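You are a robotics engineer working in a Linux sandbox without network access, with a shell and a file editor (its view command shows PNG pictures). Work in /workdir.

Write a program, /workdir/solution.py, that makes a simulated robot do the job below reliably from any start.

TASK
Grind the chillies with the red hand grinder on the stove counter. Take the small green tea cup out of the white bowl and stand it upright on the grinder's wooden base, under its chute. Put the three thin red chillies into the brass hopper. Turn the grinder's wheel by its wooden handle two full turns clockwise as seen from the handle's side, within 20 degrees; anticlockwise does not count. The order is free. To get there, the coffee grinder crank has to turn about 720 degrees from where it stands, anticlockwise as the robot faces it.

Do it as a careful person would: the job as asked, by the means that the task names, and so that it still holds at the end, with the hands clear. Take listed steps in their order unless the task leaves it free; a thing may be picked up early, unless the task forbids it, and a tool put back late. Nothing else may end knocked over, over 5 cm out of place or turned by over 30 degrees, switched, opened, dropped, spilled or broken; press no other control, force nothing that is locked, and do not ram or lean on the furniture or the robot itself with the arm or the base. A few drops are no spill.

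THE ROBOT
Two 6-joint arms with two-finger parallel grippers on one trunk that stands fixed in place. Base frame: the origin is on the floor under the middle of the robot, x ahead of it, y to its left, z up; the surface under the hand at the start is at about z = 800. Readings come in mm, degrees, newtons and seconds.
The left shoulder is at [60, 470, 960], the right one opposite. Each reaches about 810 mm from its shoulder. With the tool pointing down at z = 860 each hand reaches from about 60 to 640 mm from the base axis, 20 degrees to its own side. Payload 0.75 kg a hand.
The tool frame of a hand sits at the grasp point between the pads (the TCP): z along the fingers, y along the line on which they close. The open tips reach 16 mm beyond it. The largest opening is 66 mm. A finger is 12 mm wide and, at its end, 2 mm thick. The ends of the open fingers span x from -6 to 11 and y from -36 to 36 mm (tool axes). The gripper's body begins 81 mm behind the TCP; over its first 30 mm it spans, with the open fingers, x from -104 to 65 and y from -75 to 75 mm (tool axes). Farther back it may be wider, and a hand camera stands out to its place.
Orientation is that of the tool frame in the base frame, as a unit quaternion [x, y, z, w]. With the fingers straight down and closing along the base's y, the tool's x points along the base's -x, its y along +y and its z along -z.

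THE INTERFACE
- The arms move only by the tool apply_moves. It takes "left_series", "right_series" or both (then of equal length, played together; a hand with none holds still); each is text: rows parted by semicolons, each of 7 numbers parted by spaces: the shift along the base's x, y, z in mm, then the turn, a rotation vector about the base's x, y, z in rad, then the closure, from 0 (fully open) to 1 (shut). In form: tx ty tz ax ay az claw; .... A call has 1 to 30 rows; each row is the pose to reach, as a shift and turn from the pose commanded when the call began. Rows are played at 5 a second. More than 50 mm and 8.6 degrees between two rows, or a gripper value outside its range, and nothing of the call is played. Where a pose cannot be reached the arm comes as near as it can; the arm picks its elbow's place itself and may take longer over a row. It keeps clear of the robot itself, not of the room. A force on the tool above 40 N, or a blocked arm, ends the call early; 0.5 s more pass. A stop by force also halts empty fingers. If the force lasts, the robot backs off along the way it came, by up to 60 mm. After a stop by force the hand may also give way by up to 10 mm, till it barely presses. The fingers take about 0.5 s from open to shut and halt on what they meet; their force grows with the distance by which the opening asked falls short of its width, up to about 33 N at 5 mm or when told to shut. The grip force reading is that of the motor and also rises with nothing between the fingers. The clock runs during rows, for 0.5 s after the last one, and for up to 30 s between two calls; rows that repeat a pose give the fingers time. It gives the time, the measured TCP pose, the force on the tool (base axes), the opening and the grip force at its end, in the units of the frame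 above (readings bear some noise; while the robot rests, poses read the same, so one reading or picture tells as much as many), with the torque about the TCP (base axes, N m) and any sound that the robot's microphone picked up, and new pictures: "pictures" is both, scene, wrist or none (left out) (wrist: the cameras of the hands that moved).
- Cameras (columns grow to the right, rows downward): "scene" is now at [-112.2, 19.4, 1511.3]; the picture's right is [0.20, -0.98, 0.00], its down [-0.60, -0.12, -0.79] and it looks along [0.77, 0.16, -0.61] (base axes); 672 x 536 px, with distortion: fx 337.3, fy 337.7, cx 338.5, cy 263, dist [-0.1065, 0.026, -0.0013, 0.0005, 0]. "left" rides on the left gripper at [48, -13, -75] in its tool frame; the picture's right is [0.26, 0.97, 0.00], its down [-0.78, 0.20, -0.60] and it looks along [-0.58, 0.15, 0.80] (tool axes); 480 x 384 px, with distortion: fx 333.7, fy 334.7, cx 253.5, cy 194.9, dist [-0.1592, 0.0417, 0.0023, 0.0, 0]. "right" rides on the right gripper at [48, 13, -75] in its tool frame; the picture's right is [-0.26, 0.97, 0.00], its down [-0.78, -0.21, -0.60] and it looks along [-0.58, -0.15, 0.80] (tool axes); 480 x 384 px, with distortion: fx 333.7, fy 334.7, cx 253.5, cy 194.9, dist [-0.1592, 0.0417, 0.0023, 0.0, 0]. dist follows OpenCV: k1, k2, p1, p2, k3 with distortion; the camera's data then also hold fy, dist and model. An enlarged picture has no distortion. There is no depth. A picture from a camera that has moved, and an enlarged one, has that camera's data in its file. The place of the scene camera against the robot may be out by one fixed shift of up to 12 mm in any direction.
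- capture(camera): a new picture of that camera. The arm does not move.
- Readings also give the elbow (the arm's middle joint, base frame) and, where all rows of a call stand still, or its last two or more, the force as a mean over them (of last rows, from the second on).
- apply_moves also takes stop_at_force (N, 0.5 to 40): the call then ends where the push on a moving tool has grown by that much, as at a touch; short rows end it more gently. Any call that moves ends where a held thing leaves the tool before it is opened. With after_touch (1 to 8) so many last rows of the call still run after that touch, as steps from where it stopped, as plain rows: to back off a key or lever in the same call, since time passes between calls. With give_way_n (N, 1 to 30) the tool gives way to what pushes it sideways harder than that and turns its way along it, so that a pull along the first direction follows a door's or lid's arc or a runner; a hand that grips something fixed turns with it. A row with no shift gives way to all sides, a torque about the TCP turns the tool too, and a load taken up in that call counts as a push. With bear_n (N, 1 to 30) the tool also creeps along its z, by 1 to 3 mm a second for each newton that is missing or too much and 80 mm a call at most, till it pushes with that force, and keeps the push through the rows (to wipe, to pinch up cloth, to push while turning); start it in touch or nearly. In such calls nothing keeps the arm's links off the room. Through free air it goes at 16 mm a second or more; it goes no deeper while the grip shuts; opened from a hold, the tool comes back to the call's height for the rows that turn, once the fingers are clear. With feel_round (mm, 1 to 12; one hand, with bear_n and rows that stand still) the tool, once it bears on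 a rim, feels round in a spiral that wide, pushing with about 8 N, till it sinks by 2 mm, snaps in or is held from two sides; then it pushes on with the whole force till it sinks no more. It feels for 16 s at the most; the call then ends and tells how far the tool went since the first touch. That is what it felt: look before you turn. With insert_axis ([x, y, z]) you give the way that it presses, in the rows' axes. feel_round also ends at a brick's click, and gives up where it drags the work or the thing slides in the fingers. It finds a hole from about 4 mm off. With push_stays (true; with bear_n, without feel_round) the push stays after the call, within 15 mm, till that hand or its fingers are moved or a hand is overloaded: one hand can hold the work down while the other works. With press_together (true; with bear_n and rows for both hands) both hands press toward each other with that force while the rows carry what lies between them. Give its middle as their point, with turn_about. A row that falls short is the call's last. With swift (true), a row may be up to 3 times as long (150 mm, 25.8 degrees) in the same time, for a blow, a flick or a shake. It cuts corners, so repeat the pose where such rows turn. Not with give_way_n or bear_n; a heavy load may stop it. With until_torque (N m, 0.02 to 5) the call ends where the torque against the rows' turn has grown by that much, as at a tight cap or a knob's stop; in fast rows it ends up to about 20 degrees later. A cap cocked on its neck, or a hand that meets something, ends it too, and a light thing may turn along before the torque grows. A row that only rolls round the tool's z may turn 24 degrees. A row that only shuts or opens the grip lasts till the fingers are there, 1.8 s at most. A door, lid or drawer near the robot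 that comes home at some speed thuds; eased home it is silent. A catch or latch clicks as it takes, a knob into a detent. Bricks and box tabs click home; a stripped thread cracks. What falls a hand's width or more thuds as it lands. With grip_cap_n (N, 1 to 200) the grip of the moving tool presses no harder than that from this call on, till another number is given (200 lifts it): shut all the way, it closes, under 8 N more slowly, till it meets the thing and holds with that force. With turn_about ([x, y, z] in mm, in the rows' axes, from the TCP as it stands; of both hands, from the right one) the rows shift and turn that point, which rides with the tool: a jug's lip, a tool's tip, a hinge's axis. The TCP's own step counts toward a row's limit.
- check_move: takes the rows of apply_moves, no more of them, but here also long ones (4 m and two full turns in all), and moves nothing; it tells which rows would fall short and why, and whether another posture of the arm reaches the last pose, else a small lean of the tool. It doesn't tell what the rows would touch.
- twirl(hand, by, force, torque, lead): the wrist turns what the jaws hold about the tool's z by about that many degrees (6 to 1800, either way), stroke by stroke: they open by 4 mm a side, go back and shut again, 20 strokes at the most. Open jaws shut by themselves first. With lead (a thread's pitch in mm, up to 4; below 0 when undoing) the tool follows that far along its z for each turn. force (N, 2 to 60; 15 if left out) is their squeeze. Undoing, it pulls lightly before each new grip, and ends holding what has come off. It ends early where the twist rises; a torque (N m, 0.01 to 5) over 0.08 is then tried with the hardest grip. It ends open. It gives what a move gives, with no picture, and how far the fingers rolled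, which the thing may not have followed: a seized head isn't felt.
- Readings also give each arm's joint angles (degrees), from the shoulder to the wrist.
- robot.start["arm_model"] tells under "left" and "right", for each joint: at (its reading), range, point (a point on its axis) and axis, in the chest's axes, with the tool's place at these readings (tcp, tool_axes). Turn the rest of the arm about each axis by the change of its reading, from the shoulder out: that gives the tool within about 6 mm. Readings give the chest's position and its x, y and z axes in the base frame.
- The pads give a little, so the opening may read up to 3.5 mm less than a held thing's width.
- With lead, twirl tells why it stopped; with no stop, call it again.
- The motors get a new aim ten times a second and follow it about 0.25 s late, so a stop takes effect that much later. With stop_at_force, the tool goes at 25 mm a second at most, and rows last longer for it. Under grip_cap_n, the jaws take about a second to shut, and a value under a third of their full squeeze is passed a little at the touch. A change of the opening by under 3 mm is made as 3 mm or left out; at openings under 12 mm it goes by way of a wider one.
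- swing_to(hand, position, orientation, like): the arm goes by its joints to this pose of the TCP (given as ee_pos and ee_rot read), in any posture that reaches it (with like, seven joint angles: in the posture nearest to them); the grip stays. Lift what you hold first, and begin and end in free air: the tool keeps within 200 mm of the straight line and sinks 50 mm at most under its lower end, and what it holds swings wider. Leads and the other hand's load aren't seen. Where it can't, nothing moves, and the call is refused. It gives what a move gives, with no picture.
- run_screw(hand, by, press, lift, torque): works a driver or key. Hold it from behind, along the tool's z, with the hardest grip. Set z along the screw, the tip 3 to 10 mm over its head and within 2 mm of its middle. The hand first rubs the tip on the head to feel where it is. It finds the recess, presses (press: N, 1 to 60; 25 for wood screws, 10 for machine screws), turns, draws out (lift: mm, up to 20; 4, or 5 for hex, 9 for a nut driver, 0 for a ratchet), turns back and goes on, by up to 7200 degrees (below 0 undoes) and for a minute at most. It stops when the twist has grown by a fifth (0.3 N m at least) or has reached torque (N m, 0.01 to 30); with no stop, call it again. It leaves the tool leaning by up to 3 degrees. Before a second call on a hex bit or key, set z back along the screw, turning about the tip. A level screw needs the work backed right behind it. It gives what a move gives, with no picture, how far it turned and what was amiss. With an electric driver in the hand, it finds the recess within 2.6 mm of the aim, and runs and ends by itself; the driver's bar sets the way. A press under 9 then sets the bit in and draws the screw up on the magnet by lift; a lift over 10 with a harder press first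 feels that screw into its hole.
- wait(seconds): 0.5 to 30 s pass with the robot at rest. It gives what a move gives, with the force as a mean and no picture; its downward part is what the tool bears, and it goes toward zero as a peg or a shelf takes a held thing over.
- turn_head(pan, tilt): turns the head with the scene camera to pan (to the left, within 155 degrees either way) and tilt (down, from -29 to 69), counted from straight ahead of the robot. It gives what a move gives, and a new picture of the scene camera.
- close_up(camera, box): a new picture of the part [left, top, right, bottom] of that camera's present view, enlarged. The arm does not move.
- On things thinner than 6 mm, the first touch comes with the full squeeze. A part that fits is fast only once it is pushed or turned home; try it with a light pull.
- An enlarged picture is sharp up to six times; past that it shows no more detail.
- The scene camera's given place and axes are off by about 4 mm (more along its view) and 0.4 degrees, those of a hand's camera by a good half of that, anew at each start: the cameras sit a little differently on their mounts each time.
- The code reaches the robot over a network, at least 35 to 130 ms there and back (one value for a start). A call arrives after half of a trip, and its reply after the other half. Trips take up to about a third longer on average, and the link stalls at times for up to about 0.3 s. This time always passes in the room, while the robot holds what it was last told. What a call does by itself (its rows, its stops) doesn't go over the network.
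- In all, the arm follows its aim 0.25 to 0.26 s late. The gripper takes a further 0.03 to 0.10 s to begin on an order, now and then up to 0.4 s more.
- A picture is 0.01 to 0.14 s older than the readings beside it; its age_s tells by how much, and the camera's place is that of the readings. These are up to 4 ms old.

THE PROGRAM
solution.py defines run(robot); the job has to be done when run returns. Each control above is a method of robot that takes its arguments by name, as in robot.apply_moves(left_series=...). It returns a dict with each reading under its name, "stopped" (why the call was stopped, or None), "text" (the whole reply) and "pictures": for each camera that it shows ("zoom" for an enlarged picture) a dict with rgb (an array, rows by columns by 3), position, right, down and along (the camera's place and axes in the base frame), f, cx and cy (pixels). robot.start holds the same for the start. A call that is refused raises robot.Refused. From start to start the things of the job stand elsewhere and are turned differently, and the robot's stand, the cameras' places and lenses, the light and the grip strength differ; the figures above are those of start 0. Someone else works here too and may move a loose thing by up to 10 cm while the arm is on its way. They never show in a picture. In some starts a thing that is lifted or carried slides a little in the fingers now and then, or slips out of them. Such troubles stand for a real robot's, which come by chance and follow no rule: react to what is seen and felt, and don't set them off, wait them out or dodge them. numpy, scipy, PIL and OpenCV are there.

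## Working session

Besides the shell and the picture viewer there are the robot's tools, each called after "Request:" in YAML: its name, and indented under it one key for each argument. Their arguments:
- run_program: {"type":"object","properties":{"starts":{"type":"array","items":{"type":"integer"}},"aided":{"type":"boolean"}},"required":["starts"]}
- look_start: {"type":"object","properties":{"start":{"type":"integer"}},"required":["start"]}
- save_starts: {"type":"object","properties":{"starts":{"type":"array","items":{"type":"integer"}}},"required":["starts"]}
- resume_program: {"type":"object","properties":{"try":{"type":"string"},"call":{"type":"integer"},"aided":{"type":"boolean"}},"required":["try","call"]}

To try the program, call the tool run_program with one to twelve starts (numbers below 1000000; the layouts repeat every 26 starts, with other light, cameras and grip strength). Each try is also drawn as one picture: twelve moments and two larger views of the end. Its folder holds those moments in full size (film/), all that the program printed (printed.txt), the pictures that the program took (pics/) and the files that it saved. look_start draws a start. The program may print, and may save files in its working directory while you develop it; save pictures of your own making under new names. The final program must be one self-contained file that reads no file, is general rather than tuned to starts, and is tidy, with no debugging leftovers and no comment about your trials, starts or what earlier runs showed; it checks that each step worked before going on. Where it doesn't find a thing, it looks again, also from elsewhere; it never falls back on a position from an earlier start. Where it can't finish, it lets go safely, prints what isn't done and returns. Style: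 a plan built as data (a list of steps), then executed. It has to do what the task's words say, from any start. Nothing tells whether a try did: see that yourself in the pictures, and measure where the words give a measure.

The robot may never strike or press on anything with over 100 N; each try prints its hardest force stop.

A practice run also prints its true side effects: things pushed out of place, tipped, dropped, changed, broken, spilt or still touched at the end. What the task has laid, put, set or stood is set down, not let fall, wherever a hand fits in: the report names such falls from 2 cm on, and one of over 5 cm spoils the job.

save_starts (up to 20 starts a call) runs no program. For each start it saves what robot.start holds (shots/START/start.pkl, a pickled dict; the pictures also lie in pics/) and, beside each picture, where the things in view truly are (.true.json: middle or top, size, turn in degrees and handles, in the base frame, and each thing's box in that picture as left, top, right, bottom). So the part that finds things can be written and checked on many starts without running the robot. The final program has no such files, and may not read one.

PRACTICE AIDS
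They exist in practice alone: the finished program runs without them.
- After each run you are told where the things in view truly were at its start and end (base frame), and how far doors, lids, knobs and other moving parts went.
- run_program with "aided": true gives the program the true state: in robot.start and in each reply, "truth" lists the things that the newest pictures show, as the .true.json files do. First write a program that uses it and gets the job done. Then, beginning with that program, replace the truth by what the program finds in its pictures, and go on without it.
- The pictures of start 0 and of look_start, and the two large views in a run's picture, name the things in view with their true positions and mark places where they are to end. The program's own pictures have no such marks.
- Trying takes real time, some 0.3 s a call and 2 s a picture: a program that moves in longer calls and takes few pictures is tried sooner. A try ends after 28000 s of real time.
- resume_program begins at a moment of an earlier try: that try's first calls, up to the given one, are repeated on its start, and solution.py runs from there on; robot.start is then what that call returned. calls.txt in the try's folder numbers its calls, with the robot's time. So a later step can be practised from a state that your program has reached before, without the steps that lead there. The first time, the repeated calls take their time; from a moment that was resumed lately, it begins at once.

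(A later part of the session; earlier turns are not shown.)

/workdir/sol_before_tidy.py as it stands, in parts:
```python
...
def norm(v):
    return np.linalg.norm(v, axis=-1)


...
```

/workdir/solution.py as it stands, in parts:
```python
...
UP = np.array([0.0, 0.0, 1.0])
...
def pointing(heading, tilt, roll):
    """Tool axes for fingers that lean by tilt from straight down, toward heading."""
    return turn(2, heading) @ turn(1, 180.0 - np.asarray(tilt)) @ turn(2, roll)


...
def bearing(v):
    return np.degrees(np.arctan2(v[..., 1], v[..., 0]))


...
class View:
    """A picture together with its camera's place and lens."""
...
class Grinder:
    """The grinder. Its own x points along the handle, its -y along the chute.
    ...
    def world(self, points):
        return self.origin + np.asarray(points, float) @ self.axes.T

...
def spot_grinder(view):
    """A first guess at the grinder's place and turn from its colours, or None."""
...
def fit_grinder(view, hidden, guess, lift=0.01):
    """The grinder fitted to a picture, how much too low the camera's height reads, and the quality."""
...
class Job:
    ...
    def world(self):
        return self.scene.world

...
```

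Request:
run_program:
  starts: [234,235,236,237,238,239,240,241,242,243,244,245]

```text
start 234: the program ran to its end; ended at 639 s after 282 calls; force stops 0; side effects: none; picture: runs/027_start234/film.png
truly, at the start (base frame, mm): tea cup middle [635.0, -86.0, 837.0], turned -90.0 degrees; coffee grinder chute top [518.0, 111.0, 818.0], turned -2.0 degrees; chilli middle [376.0, -113.0, 805.0], turned -116.0 degrees; coffee grinder middle [520.0, 163.0, 936.0], turned -2.0 degrees; chilli middle [383.0, 240.0, 805.0], turned -110.0 degrees; chilli middle [376.0, -177.0, 805.0], turned -12.0 degrees; coffee grinder crank middle [580.0, 178.0, 962.0], turned to 0.1 degrees (shut 0.0, open 360.0); hob right zone button middle [600.0, 490.0, 860.0], slid to -0.0 (shut 0.0, open 2.0); annatto oil bottle middle [660.0, -485.0, 918.0], turned -90.0 degrees; hob plus button middle [600.0, 620.0, 860.0], slid to -0.0 (shut 0.0, open 2.0)
truly, at the end (base frame, mm): tea cup middle [505.0, 103.0, 841.0], turned -47.0 degrees; coffee grinder chute top [501.0, 110.0, 818.0], turned -4.0 degrees; coffee grinder middle [505.0, 162.0, 936.0], turned -4.0 degrees; coffee grinder crank middle [565.0, 175.0, 962.0], turned to -717.8 degrees (shut 0.0, open 360.0); hob right zone button middle [600.0, 490.0, 860.0], slid to -0.0 (shut 0.0, open 2.0)
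truly, parts that move: coffee grinder crank turns from 0 (shut) to 360 (open) degrees: 0.1 at the start, -718.1 to 0.5 on the way, -717.8 at the end; hob right zone button slides from 0 (shut) to 2 (open) mm: -0 at the start, -0 to -0 on the way, -0 at the end; hob plus button slides from 0 (shut) to 2 (open) mm: -0 at the start, -0 to -0 on the way, -0 at the end; hob power button slides from 0 (shut) to 2 (open) mm: -0 at the start, -0 to -0 on the way, -0 at the end; kettle lid turns from 0 (shut) to 82 (open) degrees: -0 at the start, -0 to -0 on the way, -0 at the end; kettle switch turns from 0 (shut) to 14 (open) degrees: 0 at the start, 0 to 0 on the way, 0 at the end
While trying to stand the cup under the chute: the right arm was stopped: stopped in row 10 (right hand): the held thing left the tool; the commanded pose is now the measured one.
While trying to stand the cup under the chute: the cup has been moved.
Done: put the chillies into the hopper.
Done: stand the cup under the chute.
Done: turn the wheel twice.
Done: put the grinder back.
Done: draw the hands back.

start 235: the program ran to its end; ended at 467 s after 189 calls; force stops 0; side effects: chilli was let fall 2 cm into its place; picture: runs/027_start235/film.png
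truly, at the start (base frame, mm): tea cup middle [635.0, -86.0, 837.0], turned -90.0 degrees; coffee grinder chute top [432.0, 66.0, 818.0], turned 36.0 degrees; chilli middle [502.0, -129.0, 805.0], turned 94.0 degrees; coffee grinder middle [402.0, 109.0, 936.0], turned 36.0 degrees; chilli middle [513.0, 365.0, 805.0], turned -75.0 degrees; chilli middle [469.0, -277.0, 805.0], turned 136.0 degrees; coffee grinder crank middle [440.0, 157.0, 962.0], turned to 0.1 degrees (shut 0.0, open 360.0); hob right zone button middle [600.0, 490.0, 860.0], slid to -0.0 (shut 0.0, open 2.0); annatto oil bottle middle [660.0, -485.0, 918.0], turned -90.0 degrees; hob plus button middle [600.0, 620.0, 860.0], slid to -0.0 (shut 0.0, open 2.0)
truly, at the end (base frame, mm): tea cup middle [431.0, 66.0, 841.0], turned -62.0 degrees; coffee grinder chute top [432.0, 67.0, 818.0], turned 36.0 degrees; chilli middle [392.0, 149.0, 1039.0], turned -120.0 degrees; coffee grinder middle [401.0, 109.0, 936.0], turned 36.0 degrees; chilli middle [379.0, 123.0, 1020.0], turned 176.0 degrees; chilli middle [384.0, 136.0, 1016.0], turned -111.0 degrees; coffee grinder crank middle [440.0, 157.0, 962.0], turned to -718.5 degrees (shut 0.0, open 360.0); hob right zone button middle [600.0, 490.0, 860.0], slid to -0.0 (shut 0.0, open 2.0); hob plus button middle [600.0, 620.0, 860.0], slid to -0.0 (shut 0.0, open 2.0); annatto oil bottle middle [660.0, -485.0, 918.0], turned -90.0 degrees
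truly, parts that move: coffee grinder crank turns from 0 (shut) to 360 (open) degrees: 0.1 at the start, -718.5 to 0.1 on the way, -718.5 at the end; hob right zone button slides from 0 (shut) to 2 (open) mm: -0 at the start, -0 to -0 on the way, -0 at the end; hob plus button slides from 0 (shut) to 2 (open) mm: -0 at the start, -0 to -0 on the way, -0 at the end; hob power button slides from 0 (shut) to 2 (open) mm: -0 at the start, -0 to -0 on the way, -0 at the end; hob minus button slides from 0 (shut) to 2 (open) mm: -0 at the start, -0 to -0 on the way, -0 at the end
Done: put the chillies into the hopper.
Done: stand the cup under the chute.
Done: turn the wheel twice.
Done: put the grinder back.
Done: draw the hands back.

start 236: the program ran to its end; ended at 499 s after 235 calls; force stops 0; side effects: chilli was let fall 2 cm into its place; picture: runs/027_start236/film.png
truly, at the start (base frame, mm): tea cup middle [635.0, -86.0, 837.0], turned -90.0 degrees; coffee grinder chute top [455.0, 99.0, 818.0], turned -90.0 degrees; chilli middle [430.0, -198.0, 805.0], turned 66.0 degrees; coffee grinder middle [507.0, 99.0, 936.0], turned -90.0 degrees; chilli middle [332.0, 215.0, 805.0], turned -175.0 degrees; chilli middle [468.0, -124.0, 805.0], turned 128.0 degrees; coffee grinder crank middle [524.0, 40.0, 962.0], turned to 0.1 degrees (shut 0.0, open 360.0); hob right zone button middle [600.0, 490.0, 860.0], slid to -0.0 (shut 0.0, open 2.0); annatto oil bottle middle [660.0, -485.0, 918.0], turned -90.0 degrees
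truly, at the end (base frame, mm): tea cup middle [454.0, 98.0, 841.0], turned -76.0 degrees; coffee grinder chute top [454.0, 98.0, 818.0], turned -90.0 degrees; chilli middle [532.0, 96.0, 1024.0], turned 104.0 degrees; coffee grinder middle [506.0, 98.0, 936.0], turned -90.0 degrees; chilli middle [542.0, 100.0, 1021.0], turned 107.0 degrees; chilli middle [534.0, 100.0, 1016.0], turned 157.0 degrees; coffee grinder crank middle [523.0, 38.0, 962.0], turned to -717.5 degrees (shut 0.0, open 360.0); hob right zone button middle [600.0, 490.0, 860.0], slid to -0.0 (shut 0.0, open 2.0); annatto oil bottle middle [660.0, -485.0, 918.0], turned -90.0 degrees
truly, parts that move: coffee grinder crank turns from 0 (shut) to 360 (open) degrees: 0.1 at the start, -717.5 to 2.3 on the way, -717.5 at the end; hob right zone button slides from 0 (shut) to 2 (open) mm: -0 at the start, -0 to -0 on the way, -0 at the end; hob plus button slides from 0 (shut) to 2 (open) mm: -0 at the start, -0 to -0 on the way, -0 at the end
While trying to put the chillies into the hopper: the chilli does not lie as expected.
Done: put the chillies into the hopper.
Done: stand the cup under the chute.
Done: turn the wheel twice.
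Done: put the grinder back.
Done: draw the hands back.

start 237: the program ran to its end; ended at 563 s after 238 calls; force stops 0; side effects: none; picture: runs/027_start237/film.png
truly, at the start (base frame, mm): tea cup middle [635.0, -86.0, 837.0], turned -90.0 degrees; coffee grinder chute top [351.0, 42.0, 818.0], turned -47.0 degrees; chilli middle [438.0, -254.0, 805.0], turned -79.0 degrees; coffee grinder middle [389.0, 77.0, 936.0], turned -47.0 degrees; chilli middle [527.0, 239.0, 805.0], turned 168.0 degrees; chilli middle [404.0, -123.0, 805.0], turned 89.0 degrees; coffee grinder crank middle [442.0, 46.0, 962.0], turned to 0.1 degrees (shut 0.0, open 360.0); hob right zone button middle [600.0, 490.0, 860.0], slid to -0.0 (shut 0.0, open 2.0); annatto oil bottle middle [660.0, -485.0, 918.0], turned -90.0 degrees
truly, at the end (base frame, mm): tea cup middle [350.0, 43.0, 841.0], turned -138.0 degrees; chilli middle [411.0, 99.0, 1017.0], turned -114.0 degrees; coffee grinder middle [389.0, 77.0, 936.0], turned -47.0 degrees; chilli middle [406.0, 90.0, 1022.0], turned 159.0 degrees; chilli middle [424.0, 102.0, 1021.0], turned -98.0 degrees; coffee grinder crank middle [442.0, 46.0, 962.0], turned to -721.0 degrees (shut 0.0, open 360.0); hob right zone button middle [600.0, 490.0, 860.0], slid to -0.0 (shut 0.0, open 2.0); annatto oil bottle middle [660.0, -485.0, 918.0], turned -90.0 degrees
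truly, parts that move: coffee grinder crank turns from 0 (shut) to 360 (open) degrees: 0.1 at the start, -721 to 0.1 on the way, -721 at the end; hob right zone button slides from 0 (shut) to 2 (open) mm: -0 at the start, -0 to -0 on the way, -0 at the end; hob plus button slides from 0 (shut) to 2 (open) mm: -0 at the start, -0 to -0 on the way, -0 at the end; hob power button slides from 0 (shut) to 2 (open) mm: -0 at the start, -0 to -0 on the way, -0 at the end
While trying to put the chillies into the hopper: the fingers did not close on the chilli.
While trying to put the chillies into the hopper: the chilli does not lie as expected.
Done: put the chillies into the hopper.
Done: stand the cup under the chute.
Done: turn the wheel twice.
Done: put the grinder back.
Done: draw the hands back.

start 238: the program ran to its end; ended at 588 s after 279 calls; force stops 0; side effects: none; picture: runs/027_start238/film.png
truly, at the start (base frame, mm): tea cup middle [685.0, -136.0, 837.0], turned -90.0 degrees; coffee grinder chute top [468.0, 30.0, 818.0], turned -90.0 degrees; chilli middle [581.0, -315.0, 805.0], turned 109.0 degrees; coffee grinder middle [520.0, 30.0, 936.0], turned -90.0 degrees; chilli middle [557.0, 251.0, 805.0], turned 51.0 degrees; chilli middle [539.0, -199.0, 805.0], turned 66.0 degrees; coffee grinder crank middle [537.0, -29.0, 962.0], turned to 0.1 degrees (shut 0.0, open 360.0)
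truly, at the end (base frame, mm): tea cup middle [470.0, 33.0, 841.0], turned -116.0 degrees; coffee grinder chute top [468.0, 30.0, 818.0], turned -90.0 degrees; chilli middle [565.0, 33.0, 1022.0], turned 128.0 degrees; coffee grinder middle [520.0, 29.0, 936.0], turned -90.0 degrees; coffee grinder crank middle [536.0, -30.0, 962.0], turned to -717.3 degrees (shut 0.0, open 360.0)
truly, parts that move: coffee grinder crank turns from 0 (shut) to 360 (open) degrees: 0.1 at the start, -717.3 to 0.8 on the way, -717.3 at the end; hob right zone button slides from 0 (shut) to 2 (open) mm: -0 at the start, -0 to -0 on the way, -0 at the end; hob plus button slides from 0 (shut) to 2 (open) mm: -0 at the start, -0 to -0 on the way, -0 at the end; hob power button slides from 0 (shut) to 2 (open) mm: -0 at the start, -0 to -0 on the way, -0 at the end; hob minus button slides from 0 (shut) to 2 (open) mm: -0 at the start, -0 to -0 on the way, -0 at the end
While trying to put the chillies into the hopper: the chilli does not lie as expected.
While trying to put the chillies into the hopper: the left arm was stopped: stopped in row 3 (left hand): the held thing left the tool; the commanded pose is now the measured one.
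While trying to put the chillies into the hopper: the fingers did not close on the chilli.
While trying to put the chillies into the hopper: the chilli does not lie as expected.
Done: put the chillies into the hopper.
Done: stand the cup under the chute.
Done: turn the wheel twice.
Done: put the grinder back.
Done: draw the hands back.

start 239: the program ran to its end; ended at 726 s after 304 calls; force stops 0; side effects: none; picture: runs/027_start239/film.png
truly, at the start (base frame, mm): tea cup middle [635.0, -186.0, 837.0], turned -90.0 degrees; coffee grinder chute top [387.0, -41.0, 818.0], turned -30.0 degrees; chilli middle [481.0, -355.0, 805.0], turned 155.0 degrees; coffee grinder middle [413.0, 4.0, 936.0], turned -30.0 degrees; chilli middle [552.0, 175.0, 805.0], turned 43.0 degrees; chilli middle [374.0, -263.0, 805.0], turned 128.0 degrees; coffee grinder crank middle [473.0, -11.0, 962.0], turned to 0.1 degrees (shut 0.0, open 360.0); hob plus button middle [600.0, 520.0, 860.0], slid to -0.0 (shut 0.0, open 2.0); hob right zone button middle [600.0, 390.0, 860.0], slid to -0.0 (shut 0.0, open 2.0); hob power button middle [600.0, 590.0, 860.0], slid to -0.0 (shut 0.0, open 2.0)
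truly, at the end (base frame, mm): tea cup middle [365.0, -34.0, 841.0], turned -128.0 degrees; chilli middle [410.0, 39.0, 1018.0], turned -118.0 degrees; coffee grinder middle [394.0, 11.0, 936.0], turned -32.0 degrees; chilli middle [407.0, 27.0, 1023.0], turned 167.0 degrees; chilli middle [418.0, 34.0, 1018.0], turned -123.0 degrees; coffee grinder crank middle [454.0, -6.0, 962.0], turned to -718.8 degrees (shut 0.0, open 360.0); hob plus button middle [600.0, 520.0, 860.0], slid to -0.0 (shut 0.0, open 2.0); hob right zone button middle [600.0, 390.0, 860.0], slid to -0.0 (shut 0.0, open 2.0); hob power button middle [600.0, 590.0, 860.0], slid to -0.0 (shut 0.0, open 2.0)
truly, parts that move: coffee grinder crank turns from 0 (shut) to 360 (open) degrees: 0.1 at the start, -718.8 to 3 on the way, -718.8 at the end; hob plus button slides from 0 (shut) to 2 (open) mm: -0 at the start, -0 to -0 on the way, -0 at the end; hob right zone button slides from 0 (shut) to 2 (open) mm: -0 at the start, -0 to -0 on the way, -0 at the end; hob power button slides from 0 (shut) to 2 (open) mm: -0 at the start, -0 to -0 on the way, -0 at the end; kettle lid turns from 0 (shut) to 82 (open) degrees: -0 at the start, -0 to -0 on the way, -0 at the end
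Done: put the chillies into the hopper.
Done: stand the cup under the chute.
Done: turn the wheel twice.
Done: put the grinder back.
Done: draw the hands back.

start 240: the program ran to its end; ended at 745 s after 319 calls; force stops 0; side effects: none; picture: runs/027_start240/film.png
truly, at the start (base frame, mm): tea cup middle [685.0, -136.0, 837.0], turned -90.0 degrees; coffee grinder chute top [429.0, -60.0, 818.0], turned -9.0 degrees; chilli middle [452.0, -235.0, 805.0], turned -141.0 degrees; coffee grinder middle [437.0, -9.0, 936.0], turned -9.0 degrees; chilli middle [467.0, 150.0, 805.0], turned 105.0 degrees; chilli middle [473.0, -293.0, 805.0], turned -15.0 degrees; coffee grinder crank middle [499.0, -1.0, 962.0], turned to 0.1 degrees (shut 0.0, open 360.0)
truly, at the end (base frame, mm): tea cup middle [416.0, -56.0, 841.0], turned -86.0 degrees; coffee grinder chute top [410.0, -57.0, 818.0], turned -10.0 degrees; chilli middle [432.0, 23.0, 1019.0], turned -118.0 degrees; coffee grinder middle [419.0, -5.0, 936.0], turned -10.0 degrees; chilli middle [424.0, 27.0, 1017.0], turned -119.0 degrees; coffee grinder crank middle [480.0, 2.0, 961.0], turned to -715.2 degrees (shut 0.0, open 360.0)
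truly, parts that move: coffee grinder crank turns from 0 (shut) to 360 (open) degrees: 0.1 at the start, -715.2 to 0.2 on the way, -715.2 at the end; hob right zone button slides from 0 (shut) to 2 (open) mm: -0 at the start, -0 to -0 on the way, -0 at the end; hob plus button slides from 0 (shut) to 2 (open) mm: -0 at the start, -0 to -0 on the way, -0 at the end; hob power button slides from 0 (shut) to 2 (open) mm: -0 at the start, -0 to -0 on the way, -0 at the end; kettle lid turns from 0 (shut) to 82 (open) degrees: -0 at the start, -0 to -0 on the way, -0 at the end
While trying to put the chillies into the hopper: the fingers did not close on the chilli.
Done: put the chillies into the hopper.
Done: stand the cup under the chute.
Done: turn the wheel twice.
Done: put the grinder back.
Done: draw the hands back.

start 241: the program ran to its end; ended at 573 s after 219 calls; force stops 0; side effects: none; picture: runs/027_start241/film.png
truly, at the start (base frame, mm): tea cup middle [635.0, -186.0, 837.0], turned -90.0 degrees; coffee grinder chute top [400.0, -26.0, 818.0], turned -149.0 degrees; chilli middle [493.0, -314.0, 805.0], turned 155.0 degrees; coffee grinder middle [427.0, -70.0, 936.0], turned -149.0 degrees; chilli middle [441.0, 103.0, 805.0], turned -145.0 degrees; chilli middle [511.0, -254.0, 805.0], turned -170.0 degrees; coffee grinder crank middle [384.0, -116.0, 962.0], turned to 0.1 degrees (shut 0.0, open 360.0); hob plus button middle [600.0, 520.0, 860.0], slid to -0.0 (shut 0.0, open 2.0); hob right zone button middle [600.0, 390.0, 860.0], slid to -0.0 (shut 0.0, open 2.0); hob power button middle [600.0, 590.0, 860.0], slid to -0.0 (shut 0.0, open 2.0)
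truly, at the end (base frame, mm): tea cup middle [402.0, -23.0, 841.0], turned -56.0 degrees; coffee grinder chute top [400.0, -26.0, 818.0], turned -149.0 degrees; coffee grinder middle [427.0, -70.0, 936.0], turned -149.0 degrees; chilli middle [447.0, -103.0, 1023.0], turned -136.0 degrees; coffee grinder crank middle [384.0, -116.0, 962.0], turned to -718.5 degrees (shut 0.0, open 360.0); hob plus button middle [600.0, 520.0, 860.0], slid to -0.0 (shut 0.0, open 2.0); hob right zone button middle [600.0, 390.0, 860.0], slid to -0.0 (shut 0.0, open 2.0); hob power button middle [600.0, 590.0, 860.0], slid to -0.0 (shut 0.0, open 2.0)
truly, parts that move: coffee grinder crank turns from 0 (shut) to 360 (open) degrees: 0.1 at the start, -718.5 to 0.1 on the way, -718.5 at the end; hob plus button slides from 0 (shut) to 2 (open) mm: -0 at the start, -0 to -0 on the way, -0 at the end; hob right zone button slides from 0 (shut) to 2 (open) mm: -0 at the start, -0 to -0 on the way, -0 at the end; hob power button slides from 0 (shut) to 2 (open) mm: -0 at the start, -0 to -0 on the way, -0 at the end
While trying to put the chillies into the hopper: the right arm was stopped: stopped in row 1 (right hand): the held thing left the tool; the commanded pose is now the measured one.
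While trying to put the chillies into the hopper: the chilli does not lie as expected.
While trying to put the chillies into the hopper: the chilli does not lie as expected.
While trying to stand the cup under the chute: the cup has been moved.
Done: put the chillies into the hopper.
Done: stand the cup under the chute.
Done: turn the wheel twice.
Done: put the grinder back.
Done: draw the hands back.

start 242: the program ran to its end; ended at 445 s after 193 calls; force stops 0; side effects: none; picture: runs/027_start242/film.png
truly, at the start (base frame, mm): tea cup middle [635.0, -136.0, 837.0], turned -90.0 degrees; coffee grinder chute top [418.0, 30.0, 818.0], turned -90.0 degrees; chilli middle [432.0, -191.0, 805.0], turned 10.0 degrees; coffee grinder middle [470.0, 30.0, 936.0], turned -90.0 degrees; chilli middle [483.0, 136.0, 805.0], turned -140.0 degrees; chilli middle [371.0, -94.0, 805.0], turned 33.0 degrees; coffee grinder crank middle [487.0, -29.0, 962.0], turned to 0.1 degrees (shut 0.0, open 360.0); hob right zone button middle [600.0, 440.0, 860.0], slid to -0.0 (shut 0.0, open 2.0); hob plus button middle [600.0, 570.0, 860.0], slid to -0.0 (shut 0.0, open 2.0); annatto oil bottle middle [660.0, -535.0, 918.0], turned -90.0 degrees
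truly, at the end (base frame, mm): tea cup middle [415.0, 31.0, 841.0], turned -136.0 degrees; chilli middle [508.0, 28.0, 1019.0], turned -122.0 degrees; coffee grinder middle [469.0, 29.0, 936.0], turned -90.0 degrees; chilli middle [495.0, 23.0, 1022.0], turned 145.0 degrees; coffee grinder crank middle [486.0, -30.0, 961.0], turned to -715.1 degrees (shut 0.0, open 360.0); hob right zone button middle [600.0, 440.0, 860.0], slid to -0.0 (shut 0.0, open 2.0); hob plus button middle [600.0, 570.0, 860.0], slid to -0.0 (shut 0.0, open 2.0)
truly, parts that move: coffee grinder crank turns from 0 (shut) to 360 (open) degrees: 0.1 at the start, -715.1 to 2.7 on the way, -715.1 at the end; hob right zone button slides from 0 (shut) to 2 (open) mm: -0 at the start, -0 to -0 on the way, -0 at the end; hob plus button slides from 0 (shut) to 2 (open) mm: -0 at the start, -0 to -0 on the way, -0 at the end; hob power button slides from 0 (shut) to 2 (open) mm: -0 at the start, -0 to -0 on the way, -0 at the end
Done: put the chillies into the hopper.
Done: stand the cup under the chute.
Done: turn the wheel twice.
Done: put the grinder back.
Done: draw the hands back.

start 243: the program ran to its end; ended at 479 s after 203 calls; force stops 1, the hardest at 40 N; side effects: none; picture: runs/027_start243/film.png
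truly, at the start (base frame, mm): tea cup middle [735.0, -186.0, 837.0], turned -90.0 degrees; chilli middle [559.0, -291.0, 805.0], turned -75.0 degrees; coffee grinder middle [485.0, -59.0, 936.0], turned 180.0 degrees; chilli middle [638.0, 198.0, 805.0], turned -4.0 degrees; chilli middle [584.0, -362.0, 805.0], turned -129.0 degrees; coffee grinder crank middle [426.0, -76.0, 962.0], turned to 0.1 degrees (shut 0.0, open 360.0)
truly, at the end (base frame, mm): tea cup middle [487.0, -7.0, 841.0], turned -67.0 degrees; coffee grinder chute top [485.0, -7.0, 818.0], turned 180.0 degrees; coffee grinder middle [485.0, -59.0, 936.0], turned 180.0 degrees; chilli middle [487.0, -97.0, 1024.0], turned 1.0 degrees; coffee grinder crank middle [426.0, -76.0, 962.0], turned to -717.0 degrees (shut 0.0, open 360.0)
truly, parts that move: coffee grinder crank turns from 0 (shut) to 360 (open) degrees: 0.1 at the start, -717 to 0.2 on the way, -717 at the end; hob right zone button slides from 0 (shut) to 2 (open) mm: -0 at the start, -0 to -0 on the way, -0 at the end; hob plus button slides from 0 (shut) to 2 (open) mm: -0 at the start, -0 to -0 on the way, -0 at the end; hob power button slides from 0 (shut) to 2 (open) mm: -0 at the start, -0 to -0 on the way, -0 at the end
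Done: put the chillies into the hopper.
Done: stand the cup under the chute.
Done: turn the wheel twice.
Done: put the grinder back.
Done: draw the hands back.

start 244: the program ran to its end; ended at 565 s after 253 calls; force stops 0; side effects: none; picture: runs/027_start244/film.png
truly, at the start (base frame, mm): tea cup middle [685.0, -136.0, 837.0], turned -90.0 degrees; coffee grinder chute top [468.0, 30.0, 818.0], turned -90.0 degrees; chilli middle [541.0, -311.0, 805.0], turned 178.0 degrees; coffee grinder middle [520.0, 30.0, 936.0], turned -90.0 degrees; chilli middle [512.0, 208.0, 805.0], turned -141.0 degrees; chilli middle [483.0, -69.0, 805.0], turned -159.0 degrees; coffee grinder crank middle [537.0, -29.0, 962.0], turned to 0.1 degrees (shut 0.0, open 360.0)
truly, at the end (base frame, mm): tea cup middle [471.0, 29.0, 841.0], turned -116.0 degrees; coffee grinder chute top [468.0, 30.0, 818.0], turned -90.0 degrees; coffee grinder middle [520.0, 29.0, 936.0], turned -90.0 degrees; chilli middle [554.0, 24.0, 1022.0], turned -153.0 degrees; chilli middle [553.0, 29.0, 1017.0], turned -136.0 degrees; coffee grinder crank middle [536.0, -30.0, 962.0], turned to -718.1 degrees (shut 0.0, open 360.0)
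truly, parts that move: coffee grinder crank turns from 0 (shut) to 360 (open) degrees: 0.1 at the start, -718.1 to 1.4 on the way, -718.1 at the end; hob right zone button slides from 0 (shut) to 2 (open) mm: -0 at the start, -0 to -0 on the way, -0 at the end; hob plus button slides from 0 (shut) to 2 (open) mm: -0 at the start, -0 to -0 on the way, -0 at the end; hob power button slides from 0 (shut) to 2 (open) mm: -0 at the start, -0 to -0 on the way, -0 at the end
While trying to put the chillies into the hopper: the fingers did not close on the chilli.
While trying to put the chillies into the hopper: the chilli does not lie as expected.
Done: put the chillies into the hopper.
Done: stand the cup under the chute.
Done: turn the wheel twice.
Done: put the grinder back.
Done: draw the hands back.

start 245: the program ran to its end; ended at 445 s after 199 calls; force stops 0; side effects: none; picture: runs/027_start245/film.png
truly, at the start (base frame, mm): tea cup middle [635.0, -186.0, 837.0], turned -90.0 degrees; coffee grinder chute top [452.0, 23.0, 818.0], turned -98.0 degrees; chilli middle [462.0, -351.0, 805.0], turned -45.0 degrees; coffee grinder middle [503.0, 15.0, 936.0], turned -98.0 degrees; chilli middle [525.0, 161.0, 805.0], turned 114.0 degrees; chilli middle [367.0, -228.0, 805.0], turned 111.0 degrees; coffee grinder crank middle [512.0, -46.0, 962.0], turned to 0.1 degrees (shut 0.0, open 360.0); hob plus button middle [600.0, 520.0, 860.0], slid to -0.0 (shut 0.0, open 2.0); hob right zone button middle [600.0, 390.0, 860.0], slid to -0.0 (shut 0.0, open 2.0); hob power button middle [600.0, 590.0, 860.0], slid to -0.0 (shut 0.0, open 2.0)
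truly, at the end (base frame, mm): tea cup middle [451.0, 24.0, 841.0], turned -125.0 degrees; coffee grinder chute top [452.0, 23.0, 818.0], turned -98.0 degrees; chilli middle [534.0, 13.0, 1017.0], turned -137.0 degrees; coffee grinder middle [503.0, 15.0, 936.0], turned -98.0 degrees; chilli middle [542.0, -3.0, 1039.0], turned 115.0 degrees; chilli middle [523.0, 12.0, 1020.0], turned -121.0 degrees; coffee grinder crank middle [512.0, -46.0, 961.0], turned to -716.4 degrees (shut 0.0, open 360.0); hob plus button middle [600.0, 520.0, 860.0], slid to -0.0 (shut 0.0, open 2.0); hob power button middle [600.0, 590.0, 860.0], slid to -0.0 (shut 0.0, open 2.0)
truly, parts that move: coffee grinder crank turns from 0 (shut) to 360 (open) degrees: 0.1 at the start, -716.4 to 1.6 on the way, -716.4 at the end; hob plus button slides from 0 (shut) to 2 (open) mm: -0 at the start, -0 to -0 on the way, -0 at the end; hob right zone button slides from 0 (shut) to 2 (open) mm: -0 at the start, -0 to -0 on the way, -0 at the end; hob power button slides from 0 (shut) to 2 (open) mm: -0 at the start, -0 to -0 on the way, -0 at the end; kettle lid turns from 0 (shut) to 82 (open) degrees: -0 at the start, -0 to -0 on the way, -0 at the end
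Done: put the chillies into the hopper.
Done: stand the cup under the chute.
Done: turn the wheel twice.
Done: put the grinder back.
Done: draw the hands back.
```

```bash
cd /workdir && cmp solution.py <(cat dev/[a-z]_*.py) && echo same && ls runs/027_start234 runs/027_start234/film && ls runs/027_start234/pics | grep png | tr '\n' ' ' && cat sheet.py && sed -n 1,12p runs/027_start234/calls.txt | cut -c1-200 && cat runs/027_start234/pics/$(ls runs/027_start234/pics | grep json | sed -n 15p)
```

```text
same
runs/027_start234:
calls.txt
film
film.png
pics
printed.txt
solution.py

runs/027_start234/film:
00_0s.png
01_18s.png
02_57s.png
03_93s.png
04_123s.png
05_157s.png
06_200s.png
07_253s.png
08_335s.png
09_443s.png
10_550s.png
11_639s.png
000_left.png 000_right.png 000_scene.png 001_scene.png 002_scene.png 003_zoom.png 004_zoom.png 005_zoom.png 006_zoom.png 007_zoom.png 008_zoom.png 009_zoom.png 010_zoom.png 015_left.png 018_left.png 021_left.png 024_zoom.png 025_left.png 037_zoom.png 038_left.png 049_zoom.png 050_left.png 067_zoom.png 068_left.png 078_zoom.png 079_left.png 091_zoom.png 092_left.png 102_right.png 104_right.png 108_right.png 110_zoom.png 111_right.png 118_right.png 129_zoom.png 130_zoom.png 131_zoom.png 132_zoom.png 133_zoom.png 134_zoom.png 135_zoom.png 136_zoom.png 140_zoom.png 141_right.png 142_zoom.png 145_right.png 146_zoom.png 150_zoom.png 151_right.png 152_zoom.png 156_right.png 166_zoom.png 167_right.png 172_right.png 178_zoom.png 179_zoom.png 180_zoom.png 181_zoom.png 182_zoom.png 183_zoom.png 184_zoom.png 185_zoom.png 186_zoom.png 191_zoom.png 192_left.png 203_zoom.png 204_scene.png 205_zoom.png 208_zoom.png 224_zoom.png 234_zoom.png 244_zoom.png 253_zoom.png 269_zoom.png 279_zoom.png 290_zoom.png 298_zoom.png 302_zoom.png 303_left.png 314_zoom.png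 315_scene.png 316_zoom.png 317_zoom.png 318_zoom.png 319_zoom.png 320_zoom.png 321_zoom.png 322_zoom.png 323_zoom.png import sys,cv2,numpy as np,glob
ims=[]
for a in sys.argv[1:]:
    run,ns=a.split(':')
    for n in ns.split(','):
        f=sorted(glob.glob('/workdir/runs/*%s/pics/%03d_*.png'%(run,int(n))))[-1];im=cv2.resize(cv2.imread(f),(360,288),interpolation=cv2.INTER_AREA)
        cv2.putText(im,n,(4,18),0,.6,(0,255,0),2);ims.append(im)
c=min(len(ims),4 if len(ims)>6 or len(ims)==4 else 3)
while len(ims)%c: ims.append(0*ims[0])
cv2.imwrite('/workdir/m0.png',np.vstack([np.hstack(ims[i:i+c]) for i in range(0,len(ims),c)]))
1 1.2 s turn_head
2 1.3 s capture
3 1.4 s close_up
4 2.4 s close_up
5 2.4 s close_up
6 2.5 s close_up
7 2.6 s close_up
8 2.7 s close_up
9 2.8 s close_up
10 7.6 s close_up
11 18.3 s swing_to
12 22.7 s apply_moves
{"position": [598.2, 408.1, 1065.6], "right": [0.907, -0.3147, -0.2798], "down": [-0.299, -0.9492, 0.0985], "along": [-0.2966, -0.0057, -0.955], "f": 333.7, "cx": 253.5, "cy": 194.9, "fy": 334.7, "dist": [-0.1592, 0.0417, 0.0023, 0.0, 0], "model": "radial", "age_s": 0.042}
```

View /workdir/runs/027_start234/film.png

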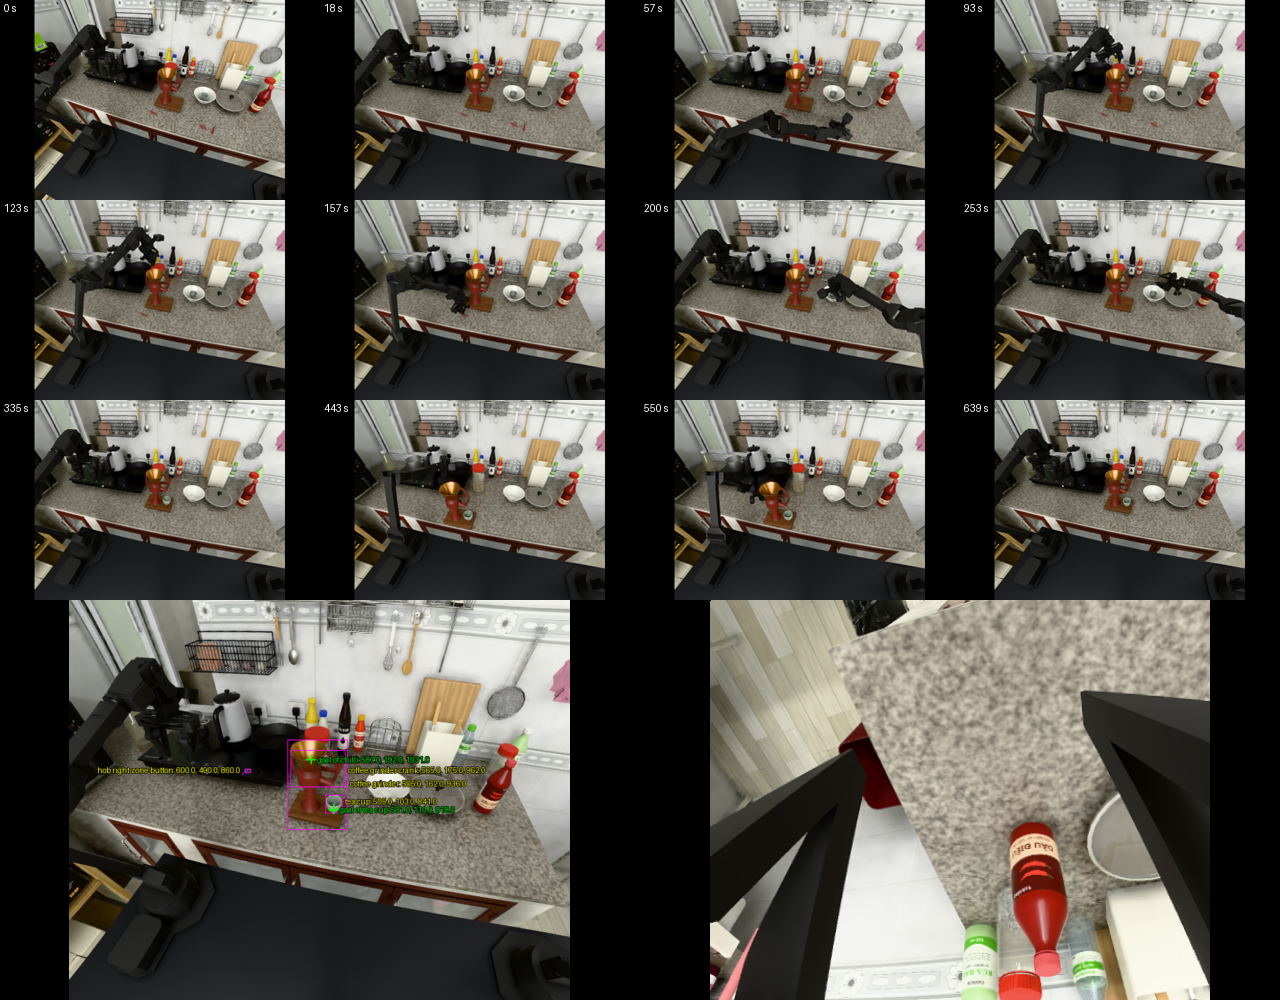

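```bash
cd /workdir && cat > hop2.py <<'E'
import sys,glob,json,cv2,numpy as np
G={234:(520,163,-2),235:(402,109,36),236:(507,99,-90),237:(389,77,-47),238:(520,30,-90),239:(413,4,-30),240:(437,-9,-9),241:(427,-70,-149),242:(470,30,-90),243:(485,-59,180),244:(520,30,-90),245:(503,15,-98)}
rows=[]
for s in map(int,sys.argv[2:]):
    x,y,a=G[s]; a=np.radians(a); top=np.array([x-30*np.sin(a),y+30*np.cos(a),1050.])
    got=[]
    for f in sorted(glob.glob(f'runs/{sys.argv[1]}_start{s}/pics/*.json')):
        if 'true' in f or not ('left' in f or 'right' in f): continue
        j=json.load(open(f))
        if 'position' not in j: continue
        d=top-j['position']
        if np.linalg.norm(d)<260 and d[2]<-60 and d@j['along']/np.linalg.norm(d)>0.7: got.append(f[:-5]+'.png')
    print(s,[g.split('/')[-1] for g in got])
    ims=[]
    for g in got[-3:]:
        im=cv2.resize(cv2.imread(g),(300,240),interpolation=cv2.INTER_AREA); cv2.putText(im,f"{s} {g.split('/')[-1][:3]}",(4,18),0,.6,(0,255,0),2); ims.append(im)
    while len(ims)<3: ims.append(np.zeros((240,300,3),np.uint8))
    rows.append(np.hstack(ims))
if len(rows)%2: rows.append(0*rows[0])
cv2.imwrite('m1.png',np.vstack([np.hstack(rows[i:i+2]) for i in range(0,len(rows),2)]))
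E
python3 hop2.py 027 234 238 240 241 242 243 244; for s in 234 238 240 241 242 243 244; do echo $s $(tail -1 runs/027_start$s/calls.txt); done
```

```text
234 ['038_left.png', '068_left.png', '092_left.png']
238 ['070_right.png', '139_left.png', '174_right.png']
240 ['039_right.png', '061_right.png', '108_left.png']
241 ['037_right.png', '093_right.png', '121_right.png']
242 ['054_right.png', '081_right.png', '114_left.png']
243 ['035_right.png', '076_left.png', '102_right.png']
244 ['041_right.png', '123_left.png', '160_left.png']
234 282 639.3 s close_up
238 279 588.3 s close_up
240 319 745.2 s close_up
241 219 573.2 s close_up
242 193 444.5 s close_up
243 203 478.7 s apply_moves
244 253 564.6 s close_up
```

View /workdir/m1.png

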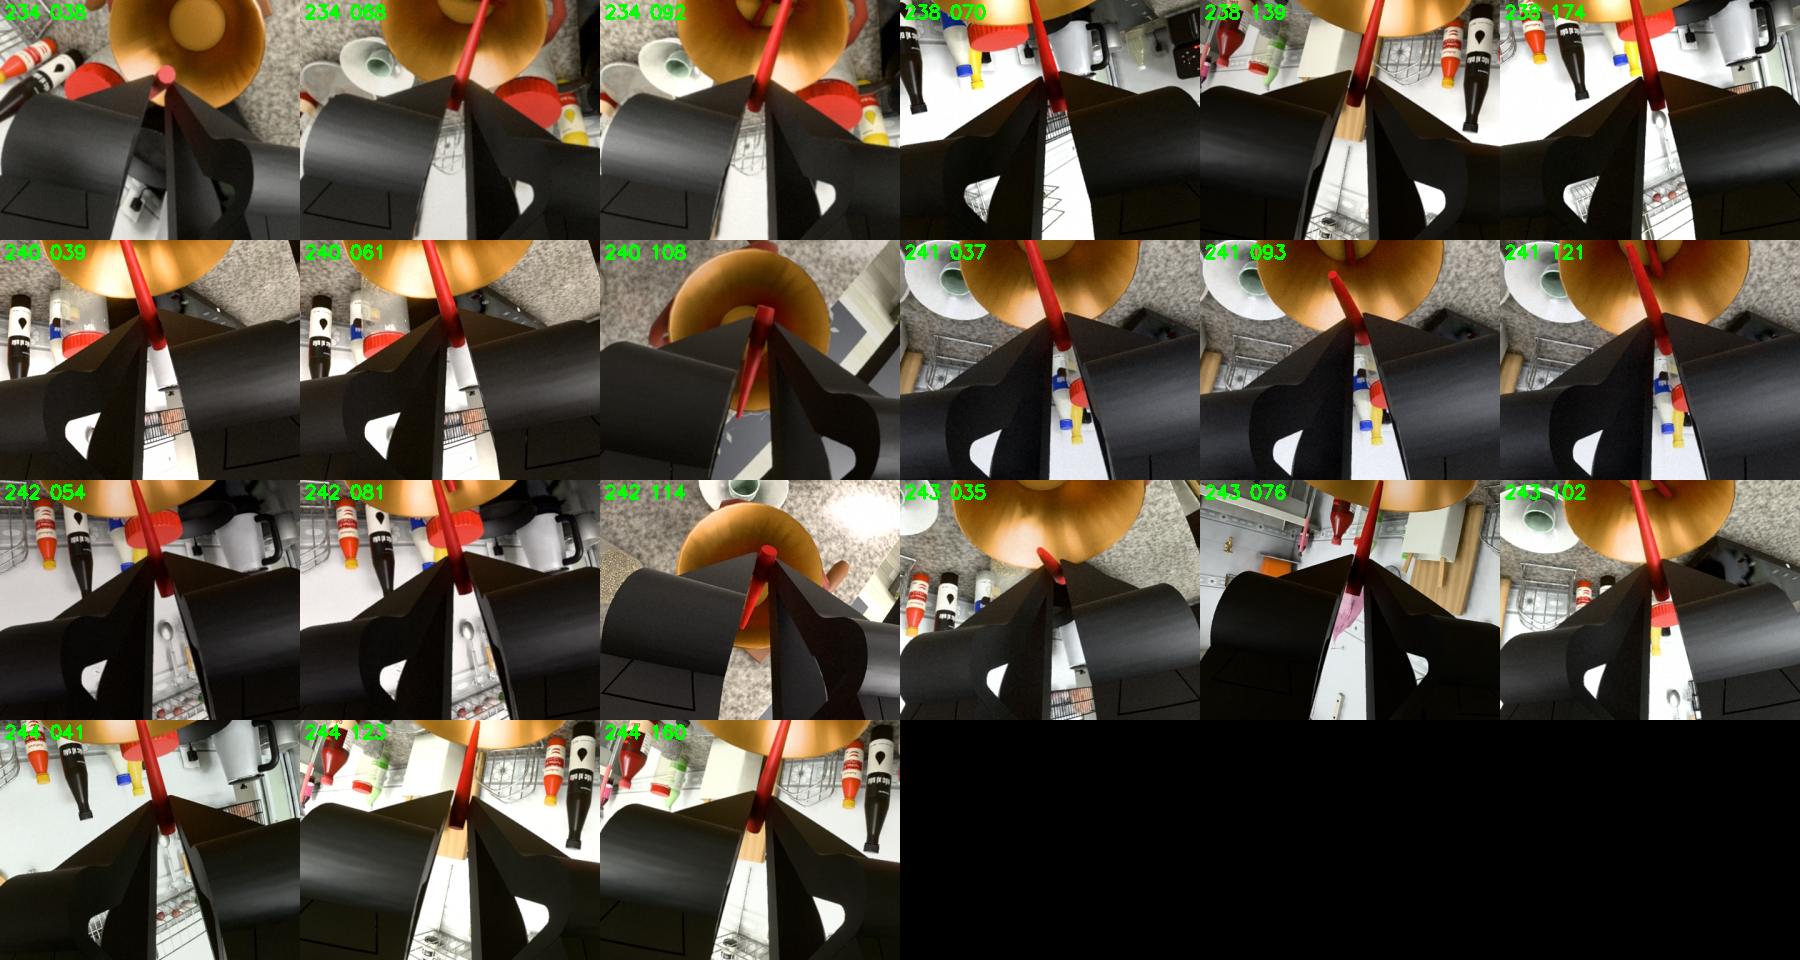

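```bash
cd /workdir && cp solution.py final_solution.py && md5sum final_solution.py runs/027_start245/solution.py && cat > peek.txt <<'E'


def run(robot):
    view = View(robot.capture(camera="scene")["pictures"]["scene"])
    g = spot_grinder(view)
    g, _, share = fit_grinder(view, np.zeros(view.rgb.shape[:2], np.uint8), g)
    bottom = g.world(Grinder.COLUMN + UP * 205)
    print("hopper", bottom.round(), round(share, 2))
    for tilt in (37, 44, 50, 56, 62, 68, 75):
        for hand, side in (("right", -1), ("left", 1)):
            for roll in (160, -160):
                shoulder = np.array([60, 470 * side, 960])
                tool = pointing(bearing(bottom - shoulder), tilt, roll)
                tcp = bottom - 170 * (tool @ np.array([-0.58, 0.15 * side, 0.80]))
                if norm(tcp - 200 * tool[:, 2] - shoulder) > 590:
                    continue
                try:
                    robot.swing_to(hand=hand, position=tcp.tolist(), orientation=Rotation.from_matrix(tool).as_quat().tolist())
                except robot.Refused:
                    continue
                robot.wait(seconds=1)
                robot.capture(camera=hand)
                robot.close_up(camera=hand, box=[154, 115, 354, 275])
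                print("looked with", hand, tilt, roll)
                return
    print("no pose")
E
cat final_solution.py peek.txt > solution.py && python3 -m py_compile solution.py
```

```text
3520e1c4e25fb3f0ad00d14db9d1cdc5  final_solution.py
3520e1c4e25fb3f0ad00d14db9d1cdc5  runs/027_start245/solution.py
```

Request:
resume_program:
  try: "027_start242"
  call: 193

```text
start 242: the program ran to its end; ended at 450 s after 5 calls; force stops 0; side effects: none; picture: runs/028_start242/film.png
truly, at the start (base frame, mm): tea cup middle [635.0, -136.0, 837.0], turned -90.0 degrees; coffee grinder chute top [418.0, 30.0, 818.0], turned -90.0 degrees; chilli middle [432.0, -191.0, 805.0], turned 10.0 degrees; coffee grinder middle [470.0, 30.0, 936.0], turned -90.0 degrees; chilli middle [483.0, 136.0, 805.0], turned -140.0 degrees; chilli middle [371.0, -94.0, 805.0], turned 33.0 degrees; coffee grinder crank middle [487.0, -29.0, 962.0], turned to 0.1 degrees (shut 0.0, open 360.0); hob right zone button middle [600.0, 440.0, 860.0], slid to -0.0 (shut 0.0, open 2.0); hob plus button middle [600.0, 570.0, 860.0], slid to -0.0 (shut 0.0, open 2.0); annatto oil bottle middle [660.0, -535.0, 918.0], turned -90.0 degrees
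truly, at the end (base frame, mm): tea cup middle [415.0, 31.0, 841.0], turned -136.0 degrees; coffee grinder chute top [417.0, 30.0, 818.0], turned -90.0 degrees; chilli middle [508.0, 28.0, 1019.0], turned -122.0 degrees; coffee grinder middle [469.0, 29.0, 936.0], turned -90.0 degrees; chilli middle [495.0, 23.0, 1022.0], turned 145.0 degrees; chilli middle [500.0, 31.0, 1017.0], turned -128.0 degrees; coffee grinder crank middle [486.0, -30.0, 961.0], turned to -715.1 degrees (shut 0.0, open 360.0); stock powder jar lid middle [690.0, 158.0, 1015.0], turned -90.0 degrees; stock powder jar middle [690.0, 158.0, 912.0], turned -90.0 degrees; cooking wine bottle middle [830.0, 165.0, 923.0], turned -90.0 degrees; serving bowl middle [635.0, -136.0, 836.0], turned -90.0 degrees; dark soy sauce bottle middle [900.0, 80.0, 950.0], turned -90.0 degrees; frying pan middle [786.0, 303.0, 906.0], turned -104.0 degrees
truly, parts that move: coffee grinder crank turns from 0 (shut) to 360 (open) degrees: 0.1 at the start, -715.1 to 2.7 on the way, -715.1 at the end; hob right zone button slides from 0 (shut) to 2 (open) mm: -0 at the start, -0 to -0 on the way, -0 at the end; hob plus button slides from 0 (shut) to 2 (open) mm: -0 at the start, -0 to -0 on the way, -0 at the end; hob power button slides from 0 (shut) to 2 (open) mm: -0 at the start, -0 to -0 on the way, -0 at the end
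hopper [ 522.   29. 1005.] 0.89
looked with left 44 160
```

Request:
resume_program:
  try: "027_start234"
  call: 282

```text
start 234: the program ran to its end; ended at 644 s after 5 calls; force stops 0; side effects: none; picture: runs/029_start234/film.png
truly, at the start (base frame, mm): tea cup middle [635.0, -86.0, 837.0], turned -90.0 degrees; coffee grinder chute top [518.0, 111.0, 818.0], turned -2.0 degrees; chilli middle [376.0, -113.0, 805.0], turned -116.0 degrees; coffee grinder middle [520.0, 163.0, 936.0], turned -2.0 degrees; chilli middle [383.0, 240.0, 805.0], turned -110.0 degrees; chilli middle [376.0, -177.0, 805.0], turned -12.0 degrees; coffee grinder crank middle [580.0, 178.0, 962.0], turned to 0.1 degrees (shut 0.0, open 360.0); hob right zone button middle [600.0, 490.0, 860.0], slid to -0.0 (shut 0.0, open 2.0); annatto oil bottle middle [660.0, -485.0, 918.0], turned -90.0 degrees; hob plus button middle [600.0, 620.0, 860.0], slid to -0.0 (shut 0.0, open 2.0)
truly, at the end (base frame, mm): tea cup middle [505.0, 103.0, 841.0], turned -47.0 degrees; coffee grinder chute top [501.0, 110.0, 818.0], turned -4.0 degrees; chilli middle [508.0, 193.0, 1022.0], turned 131.0 degrees; coffee grinder middle [505.0, 162.0, 936.0], turned -4.0 degrees; chilli middle [495.0, 185.0, 1022.0], turned 142.0 degrees; chilli middle [503.0, 199.0, 1017.0], turned 56.0 degrees; coffee grinder crank middle [565.0, 175.0, 962.0], turned to -717.8 degrees (shut 0.0, open 360.0); stock powder jar lid middle [690.0, 208.0, 1015.0], turned -90.0 degrees; stock powder jar middle [690.0, 208.0, 912.0], turned -90.0 degrees; hob right zone button middle [600.0, 490.0, 860.0], slid to -0.0 (shut 0.0, open 2.0); cooking wine bottle middle [830.0, 215.0,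 923.0], turned -90.0 degrees; frying pan middle [786.0, 353.0, 906.0], turned -104.0 degrees
truly, parts that move: coffee grinder crank turns from 0 (shut) to 360 (open) degrees: 0.1 at the start, -718.1 to 0.5 on the way, -717.8 at the end; hob right zone button slides from 0 (shut) to 2 (open) mm: -0 at the start, -0 to -0 on the way, -0 at the end; hob plus button slides from 0 (shut) to 2 (open) mm: -0 at the start, -0 to -0 on the way, -0 at the end; hob power button slides from 0 (shut) to 2 (open) mm: -0 at the start, -0 to -0 on the way, -0 at the end; kettle lid turns from 0 (shut) to 82 (open) degrees: -0 at the start, -0 to -0 on the way, -0 at the end; hob minus button slides from 0 (shut) to 2 (open) mm: -0 at the start, -0 to -0 on the way, -0 at the end; hob left zone button slides from 0 (shut) to 2 (open) mm: -0 at the start, -0 to -0 on the way, -0 at the end; kettle switch turns from 0 (shut) to 14 (open) degrees: 0 at the start, 0 to 0 on the way, 0 at the end
hopper [ 500.  201. 1005.] 0.8
looked with left 37 160
```

Request:
resume_program:
  try: "027_start238"
  call: 279

```text
start 238: the program ran to its end; ended at 593 s after 5 calls; force stops 0; side effects: none; picture: runs/030_start238/film.png
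truly, at the start (base frame, mm): tea cup middle [685.0, -136.0, 837.0], turned -90.0 degrees; coffee grinder chute top [468.0, 30.0, 818.0], turned -90.0 degrees; chilli middle [581.0, -315.0, 805.0], turned 109.0 degrees; coffee grinder middle [520.0, 30.0, 936.0], turned -90.0 degrees; chilli middle [557.0, 251.0, 805.0], turned 51.0 degrees; chilli middle [539.0, -199.0, 805.0], turned 66.0 degrees; coffee grinder crank middle [537.0, -29.0, 962.0], turned to 0.1 degrees (shut 0.0, open 360.0)
truly, at the end (base frame, mm): tea cup middle [470.0, 33.0, 841.0], turned -116.0 degrees; coffee grinder chute top [468.0, 30.0, 818.0], turned -90.0 degrees; chilli middle [565.0, 33.0, 1022.0], turned 128.0 degrees; coffee grinder middle [520.0, 29.0, 936.0], turned -90.0 degrees; chilli middle [557.0, 31.0, 1019.0], turned 116.0 degrees; chilli middle [545.0, 27.0, 1016.0], turned -26.0 degrees; coffee grinder crank middle [536.0, -30.0, 962.0], turned to -717.3 degrees (shut 0.0, open 360.0); stock powder jar lid middle [740.0, 158.0, 1015.0], turned -90.0 degrees; stock powder jar middle [740.0, 158.0, 912.0], turned -90.0 degrees; cooking wine bottle middle [880.0, 165.0, 923.0], turned -90.0 degrees; serving bowl middle [685.0, -136.0, 836.0], turned -90.0 degrees
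truly, parts that move: coffee grinder crank turns from 0 (shut) to 360 (open) degrees: 0.1 at the start, -717.3 to 0.8 on the way, -717.3 at the end; hob right zone button slides from 0 (shut) to 2 (open) mm: -0 at the start, -0 to -0 on the way, -0 at the end; hob plus button slides from 0 (shut) to 2 (open) mm: -0 at the start, -0 to -0 on the way, -0 at the end; hob power button slides from 0 (shut) to 2 (open) mm: -0 at the start, -0 to -0 on the way, -0 at the end; hob minus button slides from 0 (shut) to 2 (open) mm: -0 at the start, -0 to -0 on the way, -0 at the end
hopper [ 552.   20. 1005.] 0.79
looked with left 50 160
```

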